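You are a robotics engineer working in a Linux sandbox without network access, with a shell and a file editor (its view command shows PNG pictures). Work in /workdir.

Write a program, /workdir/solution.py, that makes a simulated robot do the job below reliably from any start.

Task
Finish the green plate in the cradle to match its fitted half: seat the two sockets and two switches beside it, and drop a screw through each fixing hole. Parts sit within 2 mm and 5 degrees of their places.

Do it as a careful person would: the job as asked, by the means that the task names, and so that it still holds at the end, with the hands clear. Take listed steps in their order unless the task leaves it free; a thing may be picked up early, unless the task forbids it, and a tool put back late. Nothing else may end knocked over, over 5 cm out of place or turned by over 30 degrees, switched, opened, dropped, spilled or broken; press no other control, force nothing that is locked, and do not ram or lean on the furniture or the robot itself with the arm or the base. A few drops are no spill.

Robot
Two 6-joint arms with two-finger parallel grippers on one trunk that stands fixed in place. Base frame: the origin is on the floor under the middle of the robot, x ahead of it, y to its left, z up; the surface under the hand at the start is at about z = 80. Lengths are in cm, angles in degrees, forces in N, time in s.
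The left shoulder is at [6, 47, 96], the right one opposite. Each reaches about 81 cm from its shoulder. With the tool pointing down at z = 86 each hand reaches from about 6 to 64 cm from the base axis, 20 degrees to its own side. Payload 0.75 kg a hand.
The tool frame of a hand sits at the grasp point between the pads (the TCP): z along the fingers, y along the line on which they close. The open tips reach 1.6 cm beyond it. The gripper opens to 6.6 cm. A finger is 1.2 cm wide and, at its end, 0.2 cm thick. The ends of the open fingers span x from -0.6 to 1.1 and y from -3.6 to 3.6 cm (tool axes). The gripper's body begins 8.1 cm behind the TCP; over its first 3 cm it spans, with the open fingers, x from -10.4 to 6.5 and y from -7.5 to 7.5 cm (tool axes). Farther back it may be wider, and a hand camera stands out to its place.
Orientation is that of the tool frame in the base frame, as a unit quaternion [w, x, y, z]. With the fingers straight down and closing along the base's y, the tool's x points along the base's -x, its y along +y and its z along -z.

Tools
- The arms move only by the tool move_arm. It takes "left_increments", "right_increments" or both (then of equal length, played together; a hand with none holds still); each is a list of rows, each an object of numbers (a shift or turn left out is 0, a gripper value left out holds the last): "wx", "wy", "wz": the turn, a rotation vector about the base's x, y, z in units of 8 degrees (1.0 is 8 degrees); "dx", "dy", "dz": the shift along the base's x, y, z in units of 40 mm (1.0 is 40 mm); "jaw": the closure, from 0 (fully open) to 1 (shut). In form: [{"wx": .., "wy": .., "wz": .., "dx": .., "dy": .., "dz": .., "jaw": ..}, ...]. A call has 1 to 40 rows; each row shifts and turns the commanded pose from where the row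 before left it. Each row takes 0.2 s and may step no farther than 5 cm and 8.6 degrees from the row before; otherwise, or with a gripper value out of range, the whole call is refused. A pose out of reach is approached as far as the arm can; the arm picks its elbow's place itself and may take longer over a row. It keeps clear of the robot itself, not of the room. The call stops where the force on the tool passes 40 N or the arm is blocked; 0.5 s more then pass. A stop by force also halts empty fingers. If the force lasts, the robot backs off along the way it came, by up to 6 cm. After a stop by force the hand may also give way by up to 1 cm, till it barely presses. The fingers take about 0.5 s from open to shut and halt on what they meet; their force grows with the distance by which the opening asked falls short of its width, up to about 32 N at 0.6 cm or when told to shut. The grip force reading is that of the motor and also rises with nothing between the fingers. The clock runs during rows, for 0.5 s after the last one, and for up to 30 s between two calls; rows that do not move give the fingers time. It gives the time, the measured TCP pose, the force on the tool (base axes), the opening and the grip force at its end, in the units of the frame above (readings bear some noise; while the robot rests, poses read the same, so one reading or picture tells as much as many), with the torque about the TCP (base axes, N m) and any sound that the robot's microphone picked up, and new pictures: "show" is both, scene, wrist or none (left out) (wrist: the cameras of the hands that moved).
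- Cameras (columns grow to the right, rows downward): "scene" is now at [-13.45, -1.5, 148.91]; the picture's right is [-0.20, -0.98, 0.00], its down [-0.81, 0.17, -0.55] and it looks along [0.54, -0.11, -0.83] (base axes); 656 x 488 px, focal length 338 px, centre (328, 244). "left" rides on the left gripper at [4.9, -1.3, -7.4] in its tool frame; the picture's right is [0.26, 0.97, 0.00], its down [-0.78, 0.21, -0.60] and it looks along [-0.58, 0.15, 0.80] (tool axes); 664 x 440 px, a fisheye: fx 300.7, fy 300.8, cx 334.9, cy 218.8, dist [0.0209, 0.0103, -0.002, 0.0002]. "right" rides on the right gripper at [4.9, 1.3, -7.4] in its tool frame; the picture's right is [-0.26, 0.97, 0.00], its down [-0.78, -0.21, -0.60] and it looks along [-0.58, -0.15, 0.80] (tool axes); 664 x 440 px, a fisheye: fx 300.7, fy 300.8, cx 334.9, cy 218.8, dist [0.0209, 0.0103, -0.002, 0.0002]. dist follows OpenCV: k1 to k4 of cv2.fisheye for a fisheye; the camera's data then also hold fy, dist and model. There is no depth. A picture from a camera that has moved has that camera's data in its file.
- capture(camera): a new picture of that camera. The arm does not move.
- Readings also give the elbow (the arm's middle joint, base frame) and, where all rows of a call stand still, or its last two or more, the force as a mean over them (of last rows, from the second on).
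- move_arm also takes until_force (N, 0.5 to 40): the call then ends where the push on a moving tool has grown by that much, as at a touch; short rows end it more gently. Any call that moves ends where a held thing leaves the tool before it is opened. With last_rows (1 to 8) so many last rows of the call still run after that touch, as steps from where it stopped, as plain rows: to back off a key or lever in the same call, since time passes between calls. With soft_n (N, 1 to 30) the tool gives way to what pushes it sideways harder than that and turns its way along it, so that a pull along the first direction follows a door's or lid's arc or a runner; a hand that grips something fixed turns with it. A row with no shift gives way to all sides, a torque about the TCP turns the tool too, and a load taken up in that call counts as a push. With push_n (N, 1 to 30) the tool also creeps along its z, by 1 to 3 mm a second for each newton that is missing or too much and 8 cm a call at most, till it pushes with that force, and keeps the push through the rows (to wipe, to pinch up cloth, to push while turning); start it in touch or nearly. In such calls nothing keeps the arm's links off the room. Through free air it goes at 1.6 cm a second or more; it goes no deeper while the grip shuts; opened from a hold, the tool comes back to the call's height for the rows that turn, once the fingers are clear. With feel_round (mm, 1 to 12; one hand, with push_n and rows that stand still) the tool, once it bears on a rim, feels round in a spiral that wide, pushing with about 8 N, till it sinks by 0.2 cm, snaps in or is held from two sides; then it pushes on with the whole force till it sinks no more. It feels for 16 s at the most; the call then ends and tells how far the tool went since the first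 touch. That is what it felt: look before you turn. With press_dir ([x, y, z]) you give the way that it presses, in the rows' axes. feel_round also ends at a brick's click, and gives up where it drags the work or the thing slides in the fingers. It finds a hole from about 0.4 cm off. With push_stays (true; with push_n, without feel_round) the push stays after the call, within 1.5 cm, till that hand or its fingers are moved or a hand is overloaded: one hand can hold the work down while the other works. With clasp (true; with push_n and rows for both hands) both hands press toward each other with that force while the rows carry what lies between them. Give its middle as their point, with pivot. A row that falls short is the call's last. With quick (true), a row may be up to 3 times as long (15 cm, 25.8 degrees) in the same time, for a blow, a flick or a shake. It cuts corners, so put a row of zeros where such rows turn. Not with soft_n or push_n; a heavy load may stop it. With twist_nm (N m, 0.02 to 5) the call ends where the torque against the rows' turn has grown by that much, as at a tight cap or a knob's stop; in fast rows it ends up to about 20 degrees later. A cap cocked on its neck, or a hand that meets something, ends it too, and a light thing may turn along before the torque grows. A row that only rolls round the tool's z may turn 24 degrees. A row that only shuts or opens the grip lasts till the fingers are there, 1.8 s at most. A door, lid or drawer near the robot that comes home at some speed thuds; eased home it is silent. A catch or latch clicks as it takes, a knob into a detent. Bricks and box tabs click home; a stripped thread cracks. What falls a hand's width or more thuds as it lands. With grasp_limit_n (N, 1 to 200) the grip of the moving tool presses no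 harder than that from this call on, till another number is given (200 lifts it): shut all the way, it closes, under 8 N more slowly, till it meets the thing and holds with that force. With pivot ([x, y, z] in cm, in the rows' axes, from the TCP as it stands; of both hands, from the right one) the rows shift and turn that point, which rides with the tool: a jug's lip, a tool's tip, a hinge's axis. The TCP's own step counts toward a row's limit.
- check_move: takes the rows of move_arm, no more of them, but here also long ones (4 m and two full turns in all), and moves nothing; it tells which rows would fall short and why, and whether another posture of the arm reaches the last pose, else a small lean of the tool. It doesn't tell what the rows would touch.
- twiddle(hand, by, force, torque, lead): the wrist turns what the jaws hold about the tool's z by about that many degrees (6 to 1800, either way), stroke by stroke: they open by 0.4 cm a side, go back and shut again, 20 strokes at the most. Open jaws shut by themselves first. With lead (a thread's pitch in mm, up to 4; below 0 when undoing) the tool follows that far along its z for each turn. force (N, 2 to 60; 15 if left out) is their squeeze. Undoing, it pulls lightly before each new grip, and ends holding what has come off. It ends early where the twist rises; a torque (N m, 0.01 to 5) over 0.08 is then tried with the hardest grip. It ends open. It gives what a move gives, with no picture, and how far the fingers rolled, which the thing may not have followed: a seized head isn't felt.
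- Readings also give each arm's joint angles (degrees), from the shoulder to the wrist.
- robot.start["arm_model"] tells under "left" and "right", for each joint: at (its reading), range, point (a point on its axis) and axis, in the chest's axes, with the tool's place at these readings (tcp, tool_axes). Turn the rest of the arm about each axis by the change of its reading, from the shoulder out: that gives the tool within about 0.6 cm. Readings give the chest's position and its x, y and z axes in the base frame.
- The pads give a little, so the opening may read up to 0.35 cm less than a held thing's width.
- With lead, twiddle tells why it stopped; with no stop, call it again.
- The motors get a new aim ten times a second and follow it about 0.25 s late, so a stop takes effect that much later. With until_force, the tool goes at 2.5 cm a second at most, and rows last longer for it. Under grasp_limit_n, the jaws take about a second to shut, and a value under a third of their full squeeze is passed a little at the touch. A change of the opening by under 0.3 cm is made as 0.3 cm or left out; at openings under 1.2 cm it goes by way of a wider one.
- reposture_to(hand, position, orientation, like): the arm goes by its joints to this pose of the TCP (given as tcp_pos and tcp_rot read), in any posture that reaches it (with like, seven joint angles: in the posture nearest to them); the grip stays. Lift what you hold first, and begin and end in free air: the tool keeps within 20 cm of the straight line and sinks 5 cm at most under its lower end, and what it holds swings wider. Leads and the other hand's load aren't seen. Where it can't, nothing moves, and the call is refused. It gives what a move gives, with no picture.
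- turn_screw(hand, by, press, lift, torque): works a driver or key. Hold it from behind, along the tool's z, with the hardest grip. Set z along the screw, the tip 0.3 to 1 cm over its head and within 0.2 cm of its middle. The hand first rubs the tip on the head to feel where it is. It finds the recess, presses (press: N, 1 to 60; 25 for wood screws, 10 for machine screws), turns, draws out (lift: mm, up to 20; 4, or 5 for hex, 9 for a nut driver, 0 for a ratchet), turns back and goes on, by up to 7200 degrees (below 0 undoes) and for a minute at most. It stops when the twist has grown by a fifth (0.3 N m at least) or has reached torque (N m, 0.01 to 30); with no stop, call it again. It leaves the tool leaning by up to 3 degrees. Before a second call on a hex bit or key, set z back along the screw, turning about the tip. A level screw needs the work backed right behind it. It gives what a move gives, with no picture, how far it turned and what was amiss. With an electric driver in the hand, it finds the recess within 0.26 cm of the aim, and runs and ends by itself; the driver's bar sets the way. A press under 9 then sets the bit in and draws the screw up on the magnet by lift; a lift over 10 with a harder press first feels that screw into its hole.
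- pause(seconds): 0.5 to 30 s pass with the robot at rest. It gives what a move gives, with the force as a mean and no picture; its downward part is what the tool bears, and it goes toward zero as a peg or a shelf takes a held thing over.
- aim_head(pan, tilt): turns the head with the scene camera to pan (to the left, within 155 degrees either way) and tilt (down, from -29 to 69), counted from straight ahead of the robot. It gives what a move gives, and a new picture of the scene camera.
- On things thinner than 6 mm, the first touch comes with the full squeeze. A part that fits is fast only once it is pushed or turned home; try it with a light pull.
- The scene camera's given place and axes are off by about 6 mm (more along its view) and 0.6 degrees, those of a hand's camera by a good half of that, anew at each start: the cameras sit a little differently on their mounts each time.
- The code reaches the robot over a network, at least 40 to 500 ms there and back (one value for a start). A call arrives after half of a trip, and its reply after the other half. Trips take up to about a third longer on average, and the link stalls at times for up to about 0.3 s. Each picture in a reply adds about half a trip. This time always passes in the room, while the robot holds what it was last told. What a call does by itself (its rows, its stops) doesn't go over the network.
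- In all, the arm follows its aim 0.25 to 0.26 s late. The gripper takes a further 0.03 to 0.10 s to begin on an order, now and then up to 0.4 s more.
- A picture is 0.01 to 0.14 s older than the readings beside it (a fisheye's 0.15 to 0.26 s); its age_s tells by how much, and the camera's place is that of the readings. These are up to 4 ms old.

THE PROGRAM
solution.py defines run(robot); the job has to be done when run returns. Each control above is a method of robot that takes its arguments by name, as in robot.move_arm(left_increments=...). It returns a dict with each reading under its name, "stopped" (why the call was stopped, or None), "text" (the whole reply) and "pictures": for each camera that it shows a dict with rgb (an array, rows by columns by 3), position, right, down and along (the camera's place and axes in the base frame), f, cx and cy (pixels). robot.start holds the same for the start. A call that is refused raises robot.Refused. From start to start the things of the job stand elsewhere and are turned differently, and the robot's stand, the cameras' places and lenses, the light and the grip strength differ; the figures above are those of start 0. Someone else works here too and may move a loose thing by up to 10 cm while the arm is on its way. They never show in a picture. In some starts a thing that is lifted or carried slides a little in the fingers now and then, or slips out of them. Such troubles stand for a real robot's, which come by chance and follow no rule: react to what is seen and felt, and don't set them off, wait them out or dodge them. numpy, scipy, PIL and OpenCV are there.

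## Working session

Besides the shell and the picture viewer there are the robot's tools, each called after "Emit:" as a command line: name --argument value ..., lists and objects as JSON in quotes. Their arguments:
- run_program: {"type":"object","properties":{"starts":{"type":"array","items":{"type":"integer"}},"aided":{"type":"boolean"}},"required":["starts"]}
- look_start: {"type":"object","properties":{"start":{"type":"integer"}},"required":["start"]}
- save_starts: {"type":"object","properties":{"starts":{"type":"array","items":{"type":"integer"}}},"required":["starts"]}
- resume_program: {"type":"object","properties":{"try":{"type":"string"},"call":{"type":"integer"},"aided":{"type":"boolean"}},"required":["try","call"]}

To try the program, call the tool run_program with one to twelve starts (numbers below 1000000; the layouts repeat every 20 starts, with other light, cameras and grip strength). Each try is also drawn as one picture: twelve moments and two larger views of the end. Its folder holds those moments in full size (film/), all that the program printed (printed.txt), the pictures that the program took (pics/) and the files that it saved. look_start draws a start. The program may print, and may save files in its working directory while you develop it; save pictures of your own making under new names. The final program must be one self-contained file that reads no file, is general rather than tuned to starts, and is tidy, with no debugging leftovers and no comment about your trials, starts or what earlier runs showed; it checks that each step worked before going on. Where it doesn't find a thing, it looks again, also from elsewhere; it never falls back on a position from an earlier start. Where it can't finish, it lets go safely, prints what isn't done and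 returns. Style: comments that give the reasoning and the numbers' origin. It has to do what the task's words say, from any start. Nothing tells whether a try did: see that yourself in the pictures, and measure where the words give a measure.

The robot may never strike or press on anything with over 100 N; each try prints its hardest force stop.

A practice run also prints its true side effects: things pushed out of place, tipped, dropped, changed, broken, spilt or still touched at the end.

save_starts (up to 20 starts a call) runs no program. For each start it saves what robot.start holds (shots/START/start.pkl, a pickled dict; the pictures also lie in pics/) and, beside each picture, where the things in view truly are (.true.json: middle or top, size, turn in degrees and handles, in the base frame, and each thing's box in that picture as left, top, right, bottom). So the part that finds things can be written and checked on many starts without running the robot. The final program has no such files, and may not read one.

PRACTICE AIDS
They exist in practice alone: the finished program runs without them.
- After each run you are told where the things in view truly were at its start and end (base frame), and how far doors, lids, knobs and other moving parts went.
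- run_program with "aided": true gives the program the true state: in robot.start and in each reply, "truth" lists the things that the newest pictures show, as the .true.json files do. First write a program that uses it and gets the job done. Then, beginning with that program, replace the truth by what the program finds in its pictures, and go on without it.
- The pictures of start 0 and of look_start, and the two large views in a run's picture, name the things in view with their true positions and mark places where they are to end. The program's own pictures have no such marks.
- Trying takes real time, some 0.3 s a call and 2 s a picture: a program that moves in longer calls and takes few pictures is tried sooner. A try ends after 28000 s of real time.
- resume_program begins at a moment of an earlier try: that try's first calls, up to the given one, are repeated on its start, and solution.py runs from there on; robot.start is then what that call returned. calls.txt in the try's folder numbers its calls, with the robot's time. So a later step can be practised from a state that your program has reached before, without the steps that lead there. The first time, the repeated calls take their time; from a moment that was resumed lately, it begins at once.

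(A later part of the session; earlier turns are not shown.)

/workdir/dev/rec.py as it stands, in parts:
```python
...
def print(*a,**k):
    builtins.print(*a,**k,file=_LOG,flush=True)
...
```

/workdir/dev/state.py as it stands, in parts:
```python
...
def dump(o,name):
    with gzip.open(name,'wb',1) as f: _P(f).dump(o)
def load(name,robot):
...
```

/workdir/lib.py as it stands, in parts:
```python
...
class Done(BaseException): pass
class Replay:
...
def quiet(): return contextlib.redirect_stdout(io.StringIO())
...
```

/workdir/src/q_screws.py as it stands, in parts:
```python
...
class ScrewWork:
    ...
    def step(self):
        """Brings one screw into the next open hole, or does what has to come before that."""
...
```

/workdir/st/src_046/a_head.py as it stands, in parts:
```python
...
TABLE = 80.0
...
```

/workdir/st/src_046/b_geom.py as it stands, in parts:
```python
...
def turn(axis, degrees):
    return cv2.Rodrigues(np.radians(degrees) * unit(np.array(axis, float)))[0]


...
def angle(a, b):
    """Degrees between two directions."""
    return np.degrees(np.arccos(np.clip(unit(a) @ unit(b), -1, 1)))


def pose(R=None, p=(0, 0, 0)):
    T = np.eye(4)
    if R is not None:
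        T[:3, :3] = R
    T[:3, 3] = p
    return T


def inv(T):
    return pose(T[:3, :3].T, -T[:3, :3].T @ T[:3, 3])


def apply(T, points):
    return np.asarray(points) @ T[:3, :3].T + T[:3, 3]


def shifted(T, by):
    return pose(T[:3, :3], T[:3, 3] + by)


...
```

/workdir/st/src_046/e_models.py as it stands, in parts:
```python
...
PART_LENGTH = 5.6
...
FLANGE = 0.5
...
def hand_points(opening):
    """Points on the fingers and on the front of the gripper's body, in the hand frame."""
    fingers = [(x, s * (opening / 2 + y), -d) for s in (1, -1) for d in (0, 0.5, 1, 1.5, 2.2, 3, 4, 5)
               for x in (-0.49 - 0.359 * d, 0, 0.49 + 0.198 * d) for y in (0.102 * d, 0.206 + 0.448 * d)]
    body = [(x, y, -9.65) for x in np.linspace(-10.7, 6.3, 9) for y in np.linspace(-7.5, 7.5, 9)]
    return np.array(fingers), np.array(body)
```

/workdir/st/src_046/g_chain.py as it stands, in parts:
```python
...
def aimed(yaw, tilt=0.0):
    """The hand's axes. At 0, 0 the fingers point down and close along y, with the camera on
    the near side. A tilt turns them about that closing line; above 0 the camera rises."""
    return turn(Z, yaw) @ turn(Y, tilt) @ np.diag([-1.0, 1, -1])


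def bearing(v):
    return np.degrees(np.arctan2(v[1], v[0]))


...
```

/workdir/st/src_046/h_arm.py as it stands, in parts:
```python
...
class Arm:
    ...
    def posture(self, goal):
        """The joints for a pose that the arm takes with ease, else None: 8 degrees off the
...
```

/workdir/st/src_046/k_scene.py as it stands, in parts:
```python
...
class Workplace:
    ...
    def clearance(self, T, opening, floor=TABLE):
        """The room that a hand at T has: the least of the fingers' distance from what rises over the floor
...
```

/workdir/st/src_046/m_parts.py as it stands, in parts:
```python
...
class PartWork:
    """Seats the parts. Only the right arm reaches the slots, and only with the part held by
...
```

Emit:
run_program --starts '[161,164,167,169,171,174,178,163]' --aided true

```text
start 161: the program ran to its end; ended at 1252 s after 514 calls; force stops 0; side effects: none; picture: runs/047_start161/film.png
truly, at the start (base frame, cm): six amp socket middle [55.8, 3.3, 81.0], turned -116.0 degrees; fixing screw middle [31.6, -38.4, 80.8], turned 172.0 degrees; fixing screw middle [29.1, -42.0, 80.9], turned 72.0 degrees; piano switch middle [24.7, 18.3, 81.2], turned -94.0 degrees; fixing screw middle [23.7, -46.0, 80.9], turned 114.0 degrees; fixing screw middle [29.2, -36.5, 80.9], turned -85.0 degrees; piano switch middle [39.8, 10.5, 81.2], turned 72.0 degrees; fixing screw middle [36.3, -37.3, 81.7], turned -90.0 degrees; six amp socket middle [27.3, 8.7, 81.0], turned 172.0 degrees; half-fitted plate middle [37.8, -15.0, 82.4], turned -90.0 degrees; cover plate middle [56.8, -33.4, 80.1], turned 164.0 degrees; upturned back box middle [75.1, -2.6, 82.3], turned -143.0 degrees
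truly, at the end (base frame, cm): six amp socket middle [37.7, -26.7, 82.3], turned -90.0 degrees; fixing screw middle [40.0, -26.7, 82.6], turned -161.0 degrees; fixing screw middle [35.4, -20.8, 82.6], turned 119.0 degrees; piano switch middle [37.8, -23.1, 82.5], turned -91.0 degrees; fixing screw middle [35.4, -23.1, 82.6], turned 144.0 degrees; fixing screw middle [40.0, -23.2, 82.6], turned -46.0 degrees; piano switch middle [37.7, -20.9, 82.5], turned 89.0 degrees; fixing screw middle [40.0, -20.9, 82.6], turned -70.0 degrees; fixing screw middle [40.1, -17.4, 82.6], turned -62.0 degrees; six amp socket middle [37.8, -17.3, 82.3], turned -90.0 degrees; fixing screw middle [35.5, -17.3, 82.6], turned -40.0 degrees; fixing screw middle [35.4, -26.7, 82.6], turned -160.0 degrees; half-fitted plate middle [37.8, -15.0, 82.4], turned -90.0 degrees; cover plate middle [56.8, -33.4, 80.1], turned 164.0 degrees; upturned back box middle [75.1, -2.6, 82.3], turned -143.0 degrees; fan regulator knob middle [79.5, -9.7, 86.4], turned to 0.0 degrees (shut 0.0, open 240.0)
truly, parts that move: fan regulator knob turns from 0 (shut) to 240 (open) degrees: 0 at the start, 0 to 0 on the way, 0 at the end; red fan regulator board second rocker turns from -8 (shut) to 8 (open) degrees: -8 at the start, -8 to -8 on the way, -8 at the end; red fan regulator board first rocker turns from -8 (shut) to 8 (open) degrees: -8 at the start, -8 to -8 on the way, -8 at the end
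303 the right hand has met something
450 the fingers missed a screw
VERDICT OK

start 164: the program ran to its end; ended at 1198 s after 510 calls; force stops 0; side effects: none; picture: runs/047_start164/film.png
truly, at the start (base frame, cm): six amp socket middle [52.1, 3.8, 81.0], turned 164.0 degrees; fixing screw middle [23.1, -37.1, 80.2], turned 66.0 degrees; fixing screw middle [33.3, -45.1, 81.7], turned -90.0 degrees; piano switch middle [35.5, 8.5, 81.2], turned -47.0 degrees; fixing screw middle [30.8, -37.9, 80.2], turned -79.0 degrees; piano switch middle [56.0, 16.7, 81.2], turned -7.0 degrees; six amp socket middle [26.6, 0.4, 81.0], turned -24.0 degrees; fixing screw middle [35.9, -56.8, 80.9], turned -135.0 degrees; half-fitted plate middle [37.8, -20.0, 82.4], turned -90.0 degrees; cover plate middle [56.8, -38.4, 80.1], turned 164.0 degrees
truly, at the end (base frame, cm): six amp socket middle [37.7, -31.6, 82.3], turned -90.0 degrees; fixing screw middle [35.5, -31.6, 82.6], turned 112.0 degrees; fixing screw middle [40.1, -22.3, 82.6], turned -37.0 degrees; piano switch middle [37.8, -25.8, 82.5], turned -90.0 degrees; fixing screw middle [40.1, -31.6, 82.6], turned -21.0 degrees; fixing screw middle [35.5, -28.1, 82.6], turned -143.0 degrees; piano switch middle [37.8, -28.1, 82.5], turned -90.0 degrees; fixing screw middle [40.0, -28.0, 82.6], turned -97.0 degrees; fixing screw middle [40.1, -25.8, 82.6], turned 81.0 degrees; six amp socket middle [37.8, -22.3, 82.3], turned -90.0 degrees; fixing screw middle [35.5, -22.3, 82.6], turned -79.0 degrees; fixing screw middle [35.5, -25.8, 82.6], turned 37.0 degrees; half-fitted plate middle [37.8, -20.0, 82.4], turned -90.0 degrees; cover plate middle [56.8, -38.4, 80.1], turned 164.0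 degrees; upturned back box middle [75.1, -7.6, 82.3], turned -143.0 degrees; fan regulator knob middle [79.5, -14.7, 86.4], turned to 0.0 degrees (shut 0.0, open 240.0)
truly, parts that move: fan regulator knob turns from 0 (shut) to 240 (open) degrees: 0 at the start, 0 to 0 on the way, 0 at the end; red fan regulator board second rocker turns from -8 (shut) to 8 (open) degrees: -8 at the start, -8 to -8 on the way, -8 at the end; red fan regulator board first rocker turns from -8 (shut) to 8 (open) degrees: -8 at the start, -8 to -8 on the way, -8 at the end
402 the right arm stopped in row 25 (right hand): the held thing left the tool
457 the right arm stopped in row 30 (right hand): the held thing left the tool
VERDICT OK

start 167: the program ran to its end; ended at 1424 s after 565 calls; force stops 0; side effects: none; picture: runs/047_start167/film.png
truly, at the start (base frame, cm): six amp socket middle [54.6, -22.5, 81.0], turned 35.0 degrees; piano switch middle [41.6, -1.3, 81.2], turned -66.0 degrees; piano switch middle [51.0, -8.0, 81.2], turned -166.0 degrees; six amp socket middle [30.7, -15.6, 81.0], turned -83.0 degrees; half-fitted plate middle [42.8, -30.0, 82.4], turned -90.0 degrees
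truly, at the end (base frame, cm): six amp socket middle [42.7, -41.7, 82.3], turned -90.0 degrees; fixing screw middle [37.1, -45.9, 80.2], turned -52.0 degrees; fixing screw middle [45.1, -41.7, 82.6], turned 53.0 degrees; piano switch middle [42.8, -35.9, 82.5], turned -90.0 degrees; fixing screw middle [45.0, -35.9, 82.6], turned -11.0 degrees; fixing screw middle [40.5, -38.1, 82.6], turned -116.0 degrees; piano switch middle [42.7, -38.1, 82.5], turned -91.0 degrees; fixing screw middle [40.4, -32.3, 82.6], turned -53.0 degrees; fixing screw middle [45.0, -32.3, 82.6], turned -35.0 degrees; six amp socket middle [42.7, -32.3, 82.3], turned -90.0 degrees; fixing screw middle [45.1, -38.1, 82.6], turned 178.0 degrees; fixing screw middle [40.5, -35.9, 82.6], turned -16.0 degrees; half-fitted plate middle [42.8, -30.0, 82.4], turned -90.0 degrees; cover plate middle [61.8, -48.4, 80.1], turned 164.0 degrees; upturned back box middle [80.1, -17.7, 82.3], turned -143.0 degrees; cover plate middle [78.5, -53.2, 84.7], turned -127.0 degrees
truly, parts that move: fan regulator knob turns from 0 (shut) to 240 (open) degrees: 0 at the start, 0 to 0 on the way, 0 at the end; red fan regulator board second rocker turns from -8 (shut) to 8 (open) degrees: -8 at the start, -8 to -8 on the way, -8 at the end; red fan regulator board first rocker turns from -8 (shut) to 8 (open) degrees: -8 at the start, -8 to -8 on the way, -8 at the end
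328 the fingers have no room at a screw
338 the fingers have no room at a screw
348 the fingers have no room at a screw
358 the fingers have no room at a screw
374 the fingers have no room at a screw
385 the fingers have no room at a screw
427 no loose screw was in view
444 the fingers have no room at a screw
486 no loose screw was in view
502 the fingers have no room at a screw
544 no loose screw was in view
556 the fingers missed a screw
gave up 559 the fingers missed a screw
VERDICT (1, [(-2.3, -11.63, [])])

start 169: the program ran to its end; ended at 1096 s after 499 calls; force stops 2, the hardest at 40 N; side effects: none; picture: runs/047_start169/film.png
truly, at the start (base frame, cm): six amp socket middle [48.6, -3.4, 81.0], turned -93.0 degrees; fixing screw middle [27.2, -33.8, 80.9], turned -66.0 degrees; piano switch middle [29.9, 7.4, 81.2], turned 49.0 degrees; fixing screw middle [26.7, -41.4, 80.9], turned -128.0 degrees; fixing screw middle [27.5, -48.1, 80.9], turned -28.0 degrees; piano switch middle [45.9, 10.6, 81.2], turned -105.0 degrees; six amp socket middle [39.1, 4.1, 81.0], turned -179.0 degrees; fixing screw middle [33.6, -56.8, 80.9], turned 9.0 degrees; half-fitted plate middle [37.8, -20.0, 82.4], turned -90.0 degrees; cover plate middle [56.8, -38.4, 80.1], turned 164.0 degrees
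truly, at the end (base frame, cm): six amp socket middle [37.8, -31.7, 82.3], turned -90.0 degrees; fixing screw middle [35.5, -25.8, 82.6], turned -81.0 degrees; fixing screw middle [40.1, -31.7, 82.6], turned -30.0 degrees; piano switch middle [37.8, -25.9, 82.5], turned 90.0 degrees; fixing screw middle [35.5, -22.3, 82.6], turned -30.0 degrees; fixing screw middle [40.0, -25.9, 82.6], turned 75.0 degrees; piano switch middle [37.8, -28.2, 82.5], turned -90.0 degrees; fixing screw middle [35.5, -31.7, 82.6], turned -137.0 degrees; fixing screw middle [40.1, -22.4, 82.6], turned -42.0 degrees; six amp socket middle [37.8, -22.3, 82.3], turned -91.0 degrees; fixing screw middle [40.1, -28.1, 82.6], turned -166.0 degrees; fixing screw middle [35.5, -28.2, 82.6], turned 30.0 degrees; half-fitted plate middle [37.8, -20.0, 82.4], turned -90.0 degrees; cover plate middle [56.8, -38.4, 80.1], turned 164.0 degrees; upturned back box middle [75.1, -7.6, 82.3], turned -143.0 degrees; fan regulator knob middle [79.5, -14.7, 86.4], turned to 0.0 degrees (shut 0.0, open 240.0)
truly, parts that move: fan regulator knob turns from 0 (shut) to 240 (open) degrees: 0 at the start, 0 to 0 on the way, 0 at the end; red fan regulator board second rocker turns from -8 (shut) to 8 (open) degrees: -8 at the start, -8 to -8 on the way, -8 at the end; red fan regulator board first rocker turns from -8 (shut) to 8 (open) degrees: -8 at the start, -8 to -8 on the way, -8 at the end
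398 on the tool passed its limit at 40 N (the readings are from after the stop)
414 the fingers missed a screw
432 on the tool passed its limit at 40 N (the readings are from after the stop)
VERDICT OK

start 171: the program ran to its end; ended at 1011 s after 414 calls; force stops 0; side effects: none; picture: runs/047_start171/film.png
truly, at the start (base frame, cm): six amp socket middle [40.5, 1.6, 81.0], turned -103.0 degrees; fixing screw middle [26.6, -46.4, 80.9], turned 152.0 degrees; piano switch middle [26.6, 7.3, 81.2], turned 6.0 degrees; fixing screw middle [25.0, -51.1, 80.9], turned -12.0 degrees; piano switch middle [45.6, 14.8, 81.2], turned -120.0 degrees; six amp socket middle [25.9, -3.1, 81.0], turned 54.0 degrees; half-fitted plate middle [37.8, -20.0, 82.4], turned -90.0 degrees
truly, at the end (base frame, cm): six amp socket middle [37.7, -31.7, 82.3], turned -90.0 degrees; fixing screw middle [40.1, -25.9, 82.6], turned -103.0 degrees; fixing screw middle [40.0, -31.7, 82.6], turned 1.0 degrees; piano switch middle [37.8, -25.9, 82.5], turned -90.0 degrees; fixing screw middle [35.5, -25.9, 82.6], turned 116.0 degrees; fixing screw middle [35.5, -22.4, 82.6], turned 129.0 degrees; piano switch middle [37.8, -28.1, 82.5], turned -90.0 degrees; fixing screw middle [35.5, -31.7, 82.6], turned -6.0 degrees; fixing screw middle [40.0, -22.4, 82.6], turned 135.0 degrees; six amp socket middle [37.8, -22.4, 82.3], turned -90.0 degrees; fixing screw middle [40.1, -28.1, 82.6], turned -178.0 degrees; fixing screw middle [35.5, -28.1, 82.6], turned -69.0 degrees; half-fitted plate middle [37.8, -20.0, 82.4], turned -90.0 degrees; cover plate middle [56.8, -38.4, 80.1], turned 164.0 degrees; upturned back box middle [75.1, -7.6, 82.3], turned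 -143.0 degrees; fan regulator knob middle [79.5, -14.7, 86.4], turned to 0.0 degrees (shut 0.0, open 240.0)
truly, parts that move: fan regulator knob turns from 0 (shut) to 240 (open) degrees: 0 at the start, 0 to 0 on the way, 0 at the end; red fan regulator board second rocker turns from -8 (shut) to 8 (open) degrees: -8 at the start, -8 to -8 on the way, -8 at the end; red fan regulator board first rocker turns from -8 (shut) to 8 (open) degrees: -8 at the start, -8 to -8 on the way, -8 at the end
VERDICT OK

start 174: the program ran to its end; ended at 1183 s after 509 calls; force stops 0; side effects: none; picture: runs/047_start174/film.png
truly, at the start (base frame, cm): six amp socket middle [44.0, 16.9, 81.0], turned -85.0 degrees; fixing screw middle [33.6, -22.8, 80.9], turned -18.0 degrees; piano switch middle [31.5, 26.8, 81.2], turned -116.0 degrees; piano switch middle [51.3, 22.6, 81.2], turned -20.0 degrees; six amp socket middle [33.5, 15.8, 81.0], turned -74.0 degrees; fixing screw middle [48.9, -34.7, 80.9], turned -130.0 degrees; half-fitted plate middle [42.8, -10.0, 82.4], turned -90.0 degrees
truly, at the end (base frame, cm): six amp socket middle [42.7, -21.6, 82.3], turned -90.0 degrees; fixing screw middle [45.0, -18.1, 82.6], turned -56.0 degrees; fixing screw middle [40.4, -15.9, 82.6], turned 117.0 degrees; piano switch middle [42.8, -15.8, 82.5], turned -89.0 degrees; fixing screw middle [45.0, -21.6, 82.6], turned -42.0 degrees; fixing screw middle [40.5, -21.6, 82.6], turned -7.0 degrees; piano switch middle [42.7, -18.1, 82.5], turned -91.0 degrees; fixing screw middle [45.1, -12.3, 82.6], turned -97.0 degrees; fixing screw middle [40.4, -18.0, 82.6], turned -103.0 degrees; six amp socket middle [42.8, -12.3, 82.3], turned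 -91.0 degrees; fixing screw middle [45.1, -15.8, 82.6], turned -113.0 degrees; fixing screw middle [40.5, -12.2, 82.6], turned -100.0 degrees; half-fitted plate middle [42.8, -10.0, 82.4], turned -90.0 degrees; cover plate middle [61.8, -28.4, 80.1], turned 164.0 degrees; upturned back box middle [80.1, 2.3, 82.3], turned -143.0 degrees; fan regulator knob middle [84.5, -4.7, 86.4], turned to 0.0 degrees (shut 0.0, open 240.0)
truly, parts that move: fan regulator knob turns from 0 (shut) to 240 (open) degrees: 0 at the start, 0 to 0 on the way, 0 at the end; red fan regulator board second rocker turns from -8 (shut) to 8 (open) degrees: -8 at the start, -8 to -8 on the way, -8 at the end; red fan regulator board first rocker turns from -8 (shut) to 8 (open) degrees: -8 at the start, -8 to -8 on the way, -8 at the end
VERDICT OK

start 178: the program ran to its end; ended at 1473 s after 583 calls; force stops 0; side effects: none; picture: runs/047_start178/film.png
truly, at the start (base frame, cm): six amp socket middle [51.7, 10.0, 81.0], turned -131.0 degrees; fixing screw middle [28.0, -34.3, 80.2], turned -29.0 degrees; piano switch middle [28.1, 23.3, 81.2], turned 45.0 degrees; fixing screw middle [31.1, -33.9, 80.9], turned -99.0 degrees; fixing screw middle [39.9, -51.8, 80.9], turned -161.0 degrees; piano switch middle [40.0, 21.6, 81.2], turned -106.0 degrees; fixing screw middle [43.4, -37.8, 80.9], turned 89.0 degrees; fixing screw middle [41.6, -41.2, 80.9], turned -8.0 degrees; six amp socket middle [35.9, 12.7, 81.0], turned -137.0 degrees; fixing screw middle [33.6, -42.9, 81.8], turned 162.0 degrees; fixing screw middle [42.3, -43.7, 80.9], turned 122.0 degrees; two-socket carton middle [62.2, -84.0, 81.5], turned -126.0 degrees; four-switch carton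 middle [58.7, -88.7, 81.5], turned 54.0 degrees; two-socket carton middle [55.3, -93.5, 81.5], turned -126.0 degrees; torn carton middle [66.6, -85.7, 83.2], turned -80.0 degrees; cover plate middle [56.8, -33.4, 80.1], turned 164.0 degrees
truly, at the end (base frame, cm): six amp socket middle [37.9, -26.5, 82.3], turned -90.0 degrees; fixing screw middle [40.2, -26.5, 82.6], turned 95.0 degrees; fixing screw middle [35.5, -23.1, 82.6], turned -90.0 degrees; piano switch middle [37.9, -20.8, 82.5], turned -90.0 degrees; fixing screw middle [40.1, -17.3, 82.6], turned -57.0 degrees; fixing screw middle [35.5, -17.3, 82.6], turned -107.0 degrees; piano switch middle [37.8, -23.1, 82.5], turned -90.0 degrees; fixing screw middle [35.5, -20.8, 82.6], turned 130.0 degrees; fixing screw middle [40.2, -20.8, 82.6], turned 23.0 degrees; six amp socket middle [37.8, -17.3, 82.3], turned -90.0 degrees; fixing screw middle [35.6, -26.5, 82.6], turned 29.0 degrees; fixing screw middle [40.1, -23.1, 82.6], turned 139.0 degrees; half-fitted plate middle [37.8, -15.0, 82.4], turned -90.0 degrees; cover plate middle [56.8, -33.4, 80.1], turned 164.0 degrees; upturned back box middle [75.1, -2.6, 82.3], turned -143.0 degrees; fan regulator knob middle [79.5, -9.7, 86.4], turned to 0.0 degrees (shut 0.0, open 240.0)
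truly, parts that move: fan regulator knob turns from 0 (shut) to 240 (open) degrees: 0 at the start, 0 to 0 on the way, 0 at the end; red fan regulator board second rocker turns from -8 (shut) to 8 (open) degrees: -8 at the start, -8 to -8 on the way, -8 at the end; red fan regulator board first rocker turns from -8 (shut) to 8 (open) degrees: -8 at the start, -8 to -8 on the way, -8 at the end
103 the socket is not where it was seen
257 the right arm stopped in row 7 (right hand): the held thing left the tool
413 the fingers have no room at a screw
VERDICT OK

start 163: the program ran to its end; ended at 687 s after 261 calls; force stops 0; side effects: none; picture: runs/047_start163/film.png
truly, at the start (base frame, cm): six amp socket middle [65.1, -10.7, 81.0], turned -55.0 degrees; piano switch middle [38.6, 5.7, 81.2], turned 29.0 degrees; piano switch middle [46.7, 9.6, 81.2], turned 167.0 degrees; six amp socket middle [46.6, -1.6, 81.0], turned -100.0 degrees; half-fitted plate middle [47.8, -25.0, 82.4], turned -90.0 degrees
truly, at the end (base frame, cm): six amp socket middle [47.8, -36.6, 82.3], turned -89.0 degrees; fixing screw middle [39.0, -52.6, 80.9], turned -162.0 degrees; piano switch middle [47.8, -30.8, 82.5], turned 89.0 degrees; fixing screw middle [50.7, -55.6, 80.9], turned 40.0 degrees; fixing screw middle [50.9, -48.7, 80.9], turned 53.0 degrees; piano switch middle [48.5, -5.6, 80.9], turned -130.0 degrees; fixing screw middle [48.3, -47.1, 80.9], turned -113.0 degrees; fixing screw middle [46.3, -50.1, 81.7], turned -90.0 degrees; six amp socket middle [47.8, -27.3, 82.3], turned -90.0 degrees; fixing screw middle [56.4, -54.7, 80.9], turned -150.0 degrees; half-fitted plate middle [47.8, -25.0, 82.4], turned -90.0 degrees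; cover plate middle [66.8, -43.4, 80.1], turned 164.0 degrees; upturned back box middle [85.1, -12.7, 82.3], turned -143.0 degrees; fan regulator knob middle [89.5, -19.7, 86.4], turned to 0.0 degrees (shut 0.0, open 240.0); cover plate middle [83.5, -48.2, 84.7], turned -127.0 degrees; fan regulator board middle [89.5, -19.7, 82.7], turned -143.0 degrees
truly, parts that move: fan regulator knob turns from 0 (shut) to 240 (open) degrees: 0 at the start, 0 to 0 on the way, 0 at the end; red fan regulator board second rocker turns from -8 (shut) to 8 (open) degrees: -8 at the start, -8 to -8 on the way, -8 at the end; blue switchboard second rocker turns from -8 (shut) to 8 (open) degrees: -8 at the start, -8 to -8 on the way, -8 at the end; red fan regulator board first rocker turns from -8 (shut) to 8 (open) degrees: -8 at the start, -8 to -8 on the way, -8 at the end
160 the right arm stopped in row 7 (right hand): the held thing left the tool
175 no arm can take the switch
185 no arm can take the switch
195 no arm can take the switch
205 no arm can take the switch
215 no arm can take the switch
225 no arm can take the switch
235 no arm can take the switch
245 no arm can take the switch
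255 no arm can take the switch
gave up 255 no arm can take the switch
VERDICT (9, [(2.3, -2.33, []), (-2.3, -2.33, [])])
```

```bash
cd /workdir && grep -n -v "settle\|  look" runs/047_start163/log.txt | awk -F: '$1>1' | sed -n '/===== 1[3-9]/,$p' | head -40 | cut -c1-220; cat vp.py rp.py ck.py dev/state.py dev/t_res.py
```

```text
128:===== 148 1 8
129:plate [(np.float32(0.72), array([ 47.998, -25.804]))]
130:found [('switch', 0.84, [35.4, 3.0]), ('switch', 0.56, [73.4, -3.0]), ('switch', 0.56, [76.4, 1.0]), ('switch', 0.62, [73.0, -37.2]), ('switch', 0.59, [79.2, -31.4]), ('switch', 0.56, [76.2, -34.2])]
131:pick switch right True [[-0.0, -1.0, 0.0], [-0.98, 0.0, 0.21], [-0.21, 0.0, -0.98]]
133:  measure switch [35.53  2.27 82.06] 33.5 0.6 [87, 41]
135:  measure switch [35.53  2.28 82.06] 33.5 0.6 [56, 86]
138:  gripped 5.54 5.6
140:  first fit True [53, 31, 52, 27, 51] [-0.04  0.04  0.  ]
141:Trying again: the right arm stopped in row 7 (right hand): the held thing left the tool.
142:===== 163 1 8
145:fit plate [ 0.019  0.023 -0.    -0.     0.     0.002] 0.98 445
146:  seated [ 0.05  0.26 -0.01  0.42  0.24  0.99] 0.36 45
147:  seated [ 0.05  0.08 -0.    0.   -0.13  0.69] 0.28 35
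152:examined 175 switch [47.89 -5.45 80.99] 74 0.89
153:Trying again: no arm can take the switch.
154:===== 175 1 8
155:plate [(np.float32(0.73), array([ 48.016, -25.782]))]
156:found [('switch', 0.59, [47.2, -5.0]), ('switch', 0.56, [73.6, -3.0]), ('switch', 0.62, [72.8, -37.6]), ('switch', 0.55, [76.4, 1.0]), ('switch', 0.59, [79.2, -31.4])]
161:examined 185 switch [47.92 -5.45 80.99] 75 0.9
162:Trying again: no arm can take the switch.
163:===== 185 1 8
164:plate [(np.float32(0.73), array([ 48.016, -25.782]))]
165:found [('switch', 0.59, [47.2, -5.0]), ('switch', 0.56, [73.6, -3.0]), ('switch', 0.62, [73.0, -37.4]), ('switch', 0.55, [76.4, 0.8]), ('switch', 0.59, [79.2, -31.4])]
170:examined 195 switch [47.88 -5.43 80.99] 75 0.9
171:Trying again: no arm can take the switch.
172:===== 195 1 8
173:plate [(np.float32(0.72), array([ 48.016, -25.782]))]
174:found [('switch', 0.59, [47.2, -5.0]), ('switch', 0.56, [73.6, -3.0]), ('switch', 0.62, [73.0, -37.2]), ('switch', 0.55, [76.4, 0.8]), ('switch', 0.59, [78.8, -32.0])]
179:examined 205 switch [47.9  -5.46 81.01] 74 0.9
180:Trying again: no arm can take the switch.
181:===== 205 1 8
182:plate [(np.float32(0.72), array([ 48.016, -25.782]))]
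183:found [('switch', 0.59, [47.2, -5.0]), ('switch', 0.56, [73.6, -3.0]), ('switch', 0.62, [72.8, -37.6]), ('switch', 0.59, [79.2, -31.4]), ('switch', 0.57, [76.2, -34.2])]
188:examined 215 switch [47.92 -5.46 81.01] 74 0.9
189:Trying again: no arm can take the switch.
190:===== 215 1 8
191:plate [(np.float32(0.73), array([ 48.016, -25.782]))]
192:found [('switch', 0.58, [47.2, -5.0]), ('switch', 0.55, [73.6, -3.0]), ('switch', 0.62, [73.0, -37.2]), ('switch', 0.56, [76.4, 1.0]), ('switch', 0.59, [79.2, -31.4]), ('switch', 0.57, [76.2, -34.2])]
197:examined 225 switch [47.92 -5.45 80.99] 75 0.9
198:Trying again: no arm can take the switch.
# vp.py run n[:u,v,r] ... : shows pictures of calls
exec(open('lib.py').read())
I=[]
for a in sys.argv[1:]:
    if 'start' in a: R=Replay(a);continue
    n,*w=a.split(':');r=R.get(int(n));p=list(r['pictures'].values())[0]['rgb']
    u,v,rad=map(int,w[0].split(',')) if w else (332,220,260)
    I.append((p,(u,v),rad,n))
    print(n,[(t['name'][-6:],t['centre'],t['tilt']) for t in r.get('truth',[]) if t['name'] in('piano switch','six amp socket','fixing screw') and t['tilt']>3])
tiles(I,min(len(I),3),480)
exec(open('lib.py').read())
R=Replay(sys.argv[1]);S=(sys.argv+['right'])[4]
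for n in range(int(sys.argv[2]),int(sys.argv[3])+1):
    k,kw,r=R.log[n]
    if k!='move_arm' or S+'_increments' not in kw: continue
    rows=kw[S+'_increments'];d=np.cumsum([[4*w[a] for a in('dx','dy','dz')] for w in rows],0)
    print(n,len(rows),'cmd',d[-1].round(2),'minz',d[:,2].min().round(2),r[S+'_tcp_pos'],r[S+'_force'],r[S+'_opening'],r[S+'_joint angles'][:4],(r['stopped'] or '')[:60])
# ck.py run n... : replays a run with its own code and dumps the job at these checkpoints
exec(open('lib.py').read())
d=sys.argv[1];want=[int(a) for a in sys.argv[2:]]
src=open(f'runs/{d}/solution.py').read();src=src[:src.index('import pickle')]
exec(src);exec(open('dev/state.py').read())
say=lambda *a:None
def checkpoint(job):
    if R.n in want: dump(job,f'st/ck_{d}_{R.n}.pkl');print('dumped',R.n,file=sys.stderr)
    if R.n>=max(want): raise Done()
R=Replay(d)
try:
    with quiet(): run(R)
except Done as e: print('end',R.n,e)
import pickle,gzip
_MINE='Lens View Cloth Chain Lag Arm Workplace Part PartWork Screw ScrewWork Job Trouble'.split()
class _P(pickle.Pickler):
    def persistent_id(s,o):
        if isinstance(o,type) and o.__name__ in _MINE: return ('class',o.__name__)
        if isinstance(o,type) and o.__name__=='Refused': return ('refused',None)
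        if type(o).__name__ in ('Recorder','Replay'): return ('robot',None)
        if type(o).__name__=='Lens': return ('lens',pickle.dumps({k:v for k,v in o.__dict__.items() if k not in ('pixels','all_rays')}),o.pixels.shape[:2])
        if isinstance(o,np.ndarray) and o.dtype==np.float32 and o.ndim==3 and o.shape[2]==3 and o.shape[0]>400: return ('img',cv2.imencode('.png',o.astype(np.uint8))[1].tobytes())
def dump(o,name):
    with gzip.open(name,'wb',1) as f: _P(f).dump(o)
def load(name,robot):
    lenses={}
    class U(pickle.Unpickler):
        def persistent_load(s,p):
            if p[0]=='class': return globals()[p[1]]
            if p[0]=='refused': return robot.Refused
            if p[0]=='lens':
                if p[1] not in lenses:
                    l=lenses[p[1]]=object.__new__(Lens);l.__dict__.update(pickle.loads(p[1]))
                    l.pixels=np.dstack(np.meshgrid(np.arange(p[2][1]),np.arange(p[2][0]))).astype(float);l.all_rays=l.rays(l.pixels)
                return lenses[p[1]]
            if p[0]=='img': return cv2.imdecode(np.frombuffer(p[1],np.uint8),1).astype(np.float32)
            return robot
    with gzip.open(name,'rb') as f: return U(f).load()
def resumed(robot):
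    global J
    tcp=np.array(robot.start['right_tcp_pos'])
    name=min(CKS,key=lambda k:np.abs(tcp-CKS[k]).max());say(name,tcp-CKS[name])
    robot.start['pictures'].setdefault('scene',{'position':np.array([-13.45,-1.5,148.9])})
    J=load(f'/workdir/st/ck_{name}.pkl',robot)
    for k,v in ScrewWork(J.place).__dict__.items(): J.screws.__dict__.setdefault(k,v)
    return name
CKS={'030_start158_191':[37.71, -22.37, 88.62],'030_start134_335': [40.21, -14.95, 88.13], '030_start134_455': [40.0, -16.76, 88.42], '030_start138_308': [37.63, -22.79, 88.62], '030_start144_206': [37.6, -27.88, 88.55], '030_start144_416': [45.29, -43.84, 85.75], '030_start154_381': [44.75, -14.77, 88.15], '030_start154_554': [40.41, -16.86, 88.07], '030_start154_649': [37.3, -42.6, 87.12]}
def main(robot):
    name=resumed(robot);S=J.screws;S.missed=[]
    stop=len(S.open)-1 if '138' in name or '158' in name else 0
    if stop: J.place.screws=[s for s in J.place.screws if s.head[2]>82.2]
    try: J.persist(S.step,lambda:len(S.open)>stop,6)
    except Trouble as e: say('gave up',e)
    say('open',len(S.open))
    if not stop: verdict(J)
```

```bash
cd /workdir && python3 vp.py 047_start163 169 171 173 175 047_start167 324 326 >/dev/null; (time python3 ck.py 047_start163 163 175) 2>&1 | tail -6
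```

```text
dumped 175
end 175 

real	0m45.573s
user	0m43.526s
sys	0m1.304s
```

View /workdir/m.png

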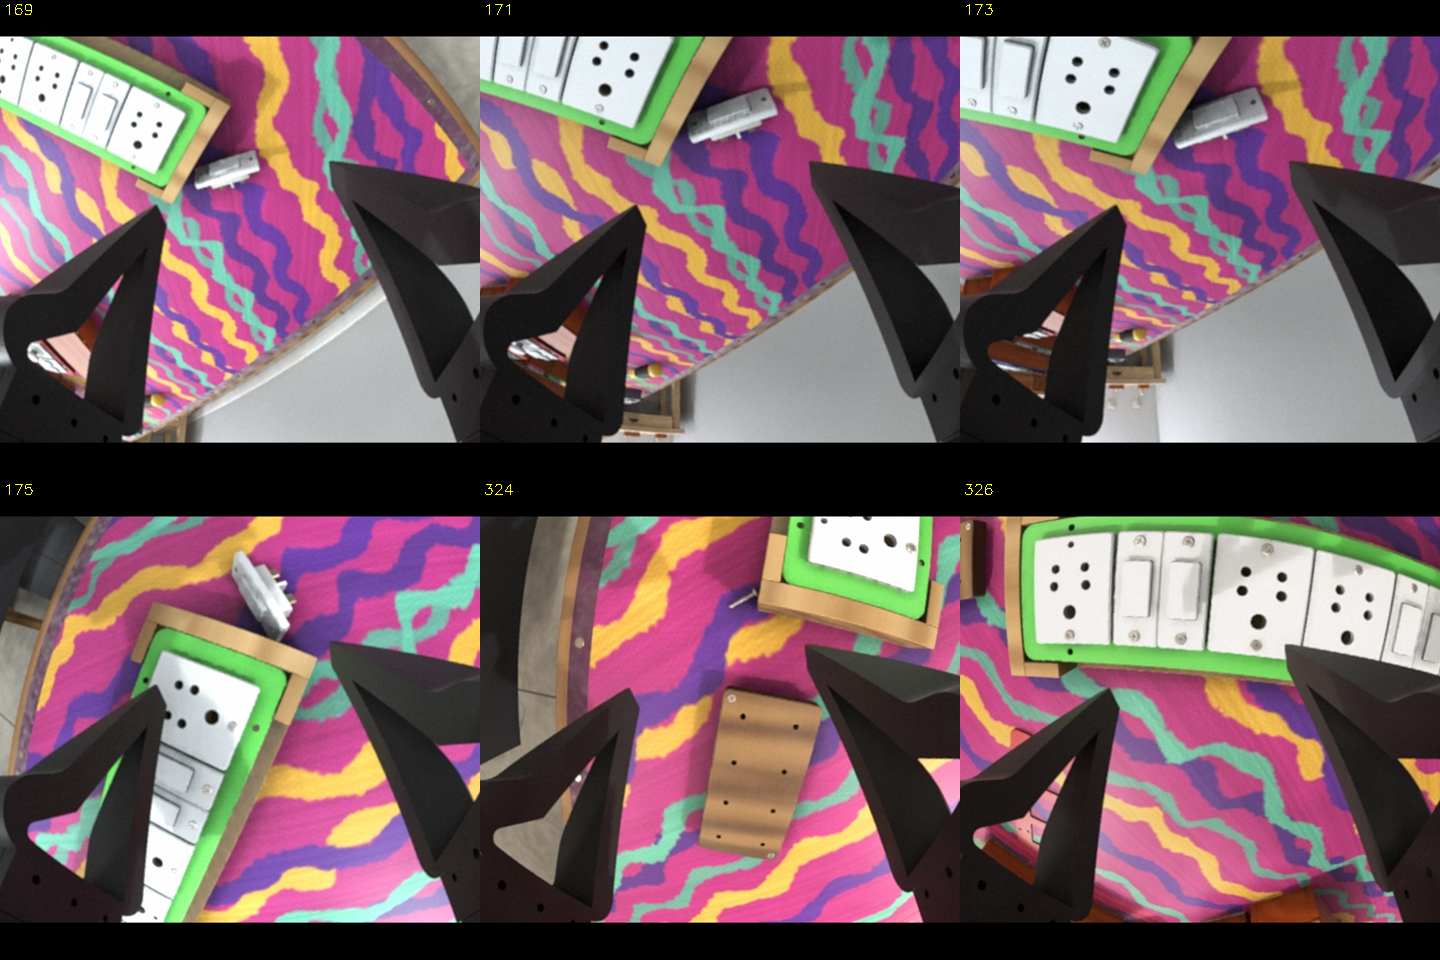

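```bash
cd /workdir && cat > w7.py <<'E'
exec(open('lib.py').read());exec(open('dev/state.py').read())
R=Replay('047_start163');J=load('st/ck_047_start163_163.pkl',R);R.n=163;W=J.place
def rescue(self,part):
    global P;P=part;raise Done()
PartWork.rescue=rescue
try:
    with quiet(): J.parts.step()
except Done: pass
pickle.dump((P.kind,P.T),open('st/p163.pkl','wb'))
print(inv(W.plate)@P.T, W.right.chain.shoulder,W.left.chain.shoulder)
part=P;place=W;fingers=hand_points(6.6)[0];import collections
C=collections.Counter()
for axis, sign, askew, tilt, depth in itertools.product(range(3), (1, -1), (0, 12, 24), range(-48, 41, 8), (0.8, 0.4, 0.1)):
    line = sign * part.T[:3, axis]
    slope = 90 - angle(line, Z)
    lean = slope - np.clip(slope, -askew, askew)
    Rr = turn(Z, bearing(line) - 90) @ turn(X, lean) @ aimed(0, tilt)
    T = pose(Rr, apply(part.T, part.box.mean(0) if axis == 2 else -FLANGE / 2 * Z) + depth * Rr[:, 2])
    T[2, 3] += max(TABLE + 0.12 - apply(T, fingers)[:, 2].min(), 0)
    for arm in (place.right, place.left) if abs(lean) < 45 else ():
        st=np.linalg.norm(apply(T, -21.5 * Z) - arm.chain.shoulder)
        if st>=61: C[axis,arm.side,'far']+=1;continue
        path = [T @ pose(None, -back * Z) for back in (4.5, 2, 0)]
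        cl=min(place.clearance(one, opening) for one in path for opening in (arm.WIDE, PART_LENGTH))
        ok=all(arm.posture(one) is not None for one in path + [shifted(T, 4 * Z)])
        C[axis,arm.side,cl>.1,ok,min(place.clearance(one, 4.2) for one in path)>.1]+=1
print(C)
E
python3 w7.py
```

```text
[[-0.782 -0.168 -0.601  0.197]
 [ 0.624 -0.229 -0.748 18.685]
 [-0.012 -0.959  0.283 -1.619]
 [ 0.     0.     0.     1.   ]] [  5.991 -47.011  96.01 ] [ 6.009 46.989 96.01 ]
Counter({(0, 'left', 'far'): 216, (2, 'left', 'far'): 147, (2, 'right', 'far'): 120, (0, 'right', 'far'): 99, (0, 'right', np.False_, False, np.False_): 72, (2, 'right', np.False_, False, np.True_): 52, (0, 'right', np.False_, True, np.False_): 45, (2, 'right', np.False_, False, np.False_): 44, (2, 'left', np.False_, False, np.True_): 32, (2, 'left', np.False_, True, np.True_): 26, (2, 'left', np.False_, False, np.False_): 7, (2, 'left', np.False_, True, np.False_): 4})
```

```bash
cd /workdir && (python3 ck.py 047_start167 322 328; grep -n "=====" runs/047_start167/log.txt | sed -n 10,18p;  grep -v "  look" runs/047_start169/log.txt | sed -n '/===== 3[6-9]/,/===== 4[5-9]/p' | cut -c1-200) 2>&1 | tail -90
```

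```text
dumped 328
end 328 
216:===== 248 0 4
236:===== 271 0 3
256:===== 294 0 2
277:===== 318 0 1
300:===== 328 0 1
322:===== 338 0 1
324:===== 338 0 1
346:===== 348 0 1
348:===== 348 0 1
===== 379 0 1
inspect 385 [(0.74, 1, [35.0, -38.4, 80.3])]
  state -2.33 2.3 dot -0.01 width 0.52
  state -2.33 -2.3 dot -0.12 width 0.64
  state -2.33 -2.3 dot -0.06 width 0.54
  state -5.85 2.3 dot -0.01 width 0.52
  state -5.85 -2.3 dot 0.01 width 0.48
  state -5.85 -2.3 dot -0.04 width 0.54
  state -8.11 2.3 dot -0.06 width 0.56
  state -8.11 2.3 dot 0.01 width 0.56
  state -8.11 -2.3 dot -0.12 width 0.46
  state -8.11 -2.3 dot -0.04 width 0.58
  state -11.63 2.3 dot -0.14 width 0.5
  state -11.63 2.3 dot -0.05 width 0.54
  state -11.63 -2.3 dot 0.64 width 0.32
===== 389 0 1
grasp [ 34.98 -38.39  80.28] True cost 81 3.0 9 axis [-0.45  0.86  0.24] room 0.78
  seen 0.74 [ 0.03 -0.03  0.  ]
   settle 0 [-0.22  0.11 -0.02] -2.2
   settle 1 [-0.27  0.02 -0.02] -1.4
   settle 2 [-0.14 -0.09 -0.01] -3.1
   settle 3 [-0.15 -0.12 -0.03] -3.0
   settle 4 [-0.   -0.    0.05] -3.3
   settle 0 [ 0.05  0.09 -0.05] -2.6
Trying again: the right arm stopped in row 16 (right hand): the force on the tool passed its limit at 40 N (the readings are from after the stop).
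===== 399 0 1
inspect 405 [(0.76, 1, [35.0, -38.3, 80.3])]
===== 405 0 1
grasp [ 34.96 -38.35  80.28] True cost 113 1.25 1 axis [-1.    0.   -0.09] room 0.35
  seen 0.75 [ 0.06 -0.03  0.  ]
   settle 0 [ 0.   -0.16  0.02] -1.3
   settle 1 [-0.04 -0.14  0.01] -1.5
   settle 2 [-0.04 -0.07  0.03] -0.9
   settle 0 [ 0.17 -0.19  0.03] 0.5
   settle 1 [-0.08 -0.1   0.05] -1.4
  gripped 0.0 [ 0.39 -0.27  0.22]
Trying again: the fingers missed a screw.
===== 417 0 1
inspect 423 [(0.77, 1, [35.5, -37.7, 80.3])]
===== 423 0 1
grasp [ 35.46 -37.72  80.28] True cost 88 3.0 10 axis [-0.67  0.74  0.1 ] room 0.67
  seen 0.76 [ 0.06 -0.03  0.  ]
   settle 0 [-0.28 -0.26 -0.04] 0.3
   settle 1 [-0.07 -0.13  0.02] -1.4
   settle 2 [-0.07 -0.02 -0.03] -0.3
   settle 0 [-0.14 -0.08  0.03] -1.7
   settle 1 [-0.09 -0.16  0.01] -0.7
   settle 2 [-0.04 -0.08 -0.07] 0.3
Trying again: the right arm stopped in row 16 (right hand): the force on the tool passed its limit at 40 N (the readings are from after the stop).
===== 433 0 1
inspect 439 [(0.77, 1, [35.5, -37.7, 80.3])]
===== 439 0 1
grasp [ 35.48 -37.74  80.28] True cost 159 1.25 1 axis [-0.91 -0.   -0.42] room 0.31
  seen 0.77 [-0.03  0.03  0.  ]
   settle 0 [-0.07 -0.08 -0.06] 0.5
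   settle 0 [-0.1  -0.03 -0.03] -1.9
  gripped 0.16 [ 0.11 -0.05  0.29]
===== 451 0 1
```

```bash
cd /workdir && python3 rp.py 047_start169 395 399;python3 rp.py 047_start169 429 433; (python3 ck.py 047_start169 389 423; python3 ck.py 047_start167 318) 2>&1 | tail -3; python3 vp.py 047_start169 381 383 385 391 425 441 | cut -c1-200; python3 - <<'E'
exec(open('/workdir/lib.py').read())
R=Replay('047_start169');print(R.log[398][2]['text'][:900]);print(len(R.log[398][1]['right_increments']))
print(np.cumsum([[4*w[a] for a in('dx','dy','dz')] for w in R.log[398][1]['right_increments']],0)[:20].round(2).tolist())
E
```

```text
395 4 cmd [0.04 0.01 0.  ] minz -0.17 [35.43, -38.78, 83.89] [-3.2, -1.3, -3.0] 3.0 [16.3, 1.8, 0.0, 136.1] 
396 8 cmd [0.03 0.01 0.  ] minz -0.42 [35.56, -38.66, 83.83] [5.5, 0.6, -3.3] 3.0 [16.5, 2.0, 0.0, 136.1] 
397 9 cmd [ 0.01 -0.08 -1.66] minz -2.07 [35.63, -38.66, 82.29] [0.8, 1.7, -2.6] 3.0 [16.4, 4.7, 0.0, 136.8] 
398 40 cmd [ 5.44 -0.2  -0.73] minz -0.94 [35.76, -38.61, 81.84] [-0.1, 0.8, 7.5] 3.08 [16.3, 6.6, 0.0, 135.1] stopped in row 16 (right hand): the force on the tool passed
399 15 cmd [0.42 0.22 5.38] minz 0.61 [36.36, -38.41, 87.15] [1.7, -0.2, 0.7] 3.0 [15.2, -1.2, 0.0, 131.1] 
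429 9 cmd [ 0.01 -0.05 -1.62] minz -2.02 [36.07, -38.52, 82.29] [1.3, -0.7, -1.7] 3.0 [9.9, 5.0, 0.0, 137.7] 
430 4 cmd [0.01 0.02 0.03] minz 0.03 [36.0, -38.47, 82.31] [-0.6, -0.7, -0.7] 3.0 [9.9, 5.0, 0.0, 137.7] 
431 8 cmd [ 0.01 -0.01  0.  ] minz -0.4 [36.05, -38.45, 82.41] [-1.3, -1.5, 0.3] 3.0 [9.9, 4.8, 0.0, 137.7] 
432 40 cmd [ 5.47 -0.18 -0.73] minz -0.94 [36.38, -38.31, 82.01] [0.4, -0.5, 7.5] 3.07 [9.4, 6.7, 0.0, 135.8] stopped in row 16 (right hand): the force on the tool passed
433 15 cmd [-0.1   0.15  5.69] minz 0.96 [36.19, -38.2, 87.47] [-4.0, 0.3, -2.1] 3.0 [9.5, -2.3, 0.0, 132.7] 
end 423 
dumped 318
end 318 
381 [(' screw', [35.8, -38.5, 80.2], 85)]
383 [(' screw', [35.8, -38.5, 80.2], 85)]
385 [(' screw', [35.8, -38.5, 80.2], 85)]
391 [(' screw', [35.8, -38.5, 80.2], 85)]
425 [(' screw', [36.2, -38.0, 80.2], 85)]
441 [(' screw', [36.2, -38.0, 80.2], 85)]
time_s: 845.5
left_tcp_pos: [32.07, 46.6, 101.24]
left_tcp_rot: [0.028, -0.039, 0.998, -0.028]
left_force: [1.4, 0.5, 1.9]
left_wrist_torque: [0.13, 0.11, 0.06]
left_opening: 6.54
left_grip_force: 0.2
left_joint angles: [-1.6, -20.0, 0.0, 119.7, 3.3, 77.1, 2.2]
left_elbow: [1.31, 46.9, 126.19]
right_tcp_pos: [35.76, -38.61, 81.84]
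right_tcp_rot: [0.042, 0.713, 0.697, 0.061]
right_force: [-0.1, 0.8, 7.5]
right_wrist_torque: [0.04, 0.28, 0.1]
right_opening: 3.08
right_grip_force: 2.9
right_joint angles: [16.3, 6.6, 0.0, 135.1, -1.9, 30.0, 109.2]
right_elbow: [15.01, -44.38, 125.11]
right joints allow a turn about the tool's z of: [60.0, -280.0]
chest position: [-0.02, 0.0, 96.0]
chest axes: [[1.0, 0.0001, 0.0003], [-0.0001, 1.0, -0.0001], [-0.0003, 0.0001, 1.0]]
head pan, tilt: [-6.6, 52.5]
stops so far: 1, the hardest at 40 N
stopped in row 16 (right hand): the force on the tool passed it
40
[[-0.48, 0.0, -0.51], [-0.37, 0.02, -0.64], [-0.37, 0.01, -0.79], [-0.37, 0.0, -0.94], [0.17, -0.15, -0.74], [0.32, -0.15, -0.74], [0.47, -0.15, -0.74], [0.62, -0.15, -0.74], [0.77, -0.15, -0.74], [0.92, -0.16, -0.74], [1.07, -0.16, -0.74], [1.22, -0.16, -0.74], [1.37, -0.16, -0.74], [1.52, -0.16, -0.74], [1.68, -0.16, -0.74], [1.83, -0.17, -0.74], [1.98, -0.17, -0.74], [2.13, -0.17, -0.74], [2.28, -0.17, -0.74], [2.43, -0.17, -0.74]]
```

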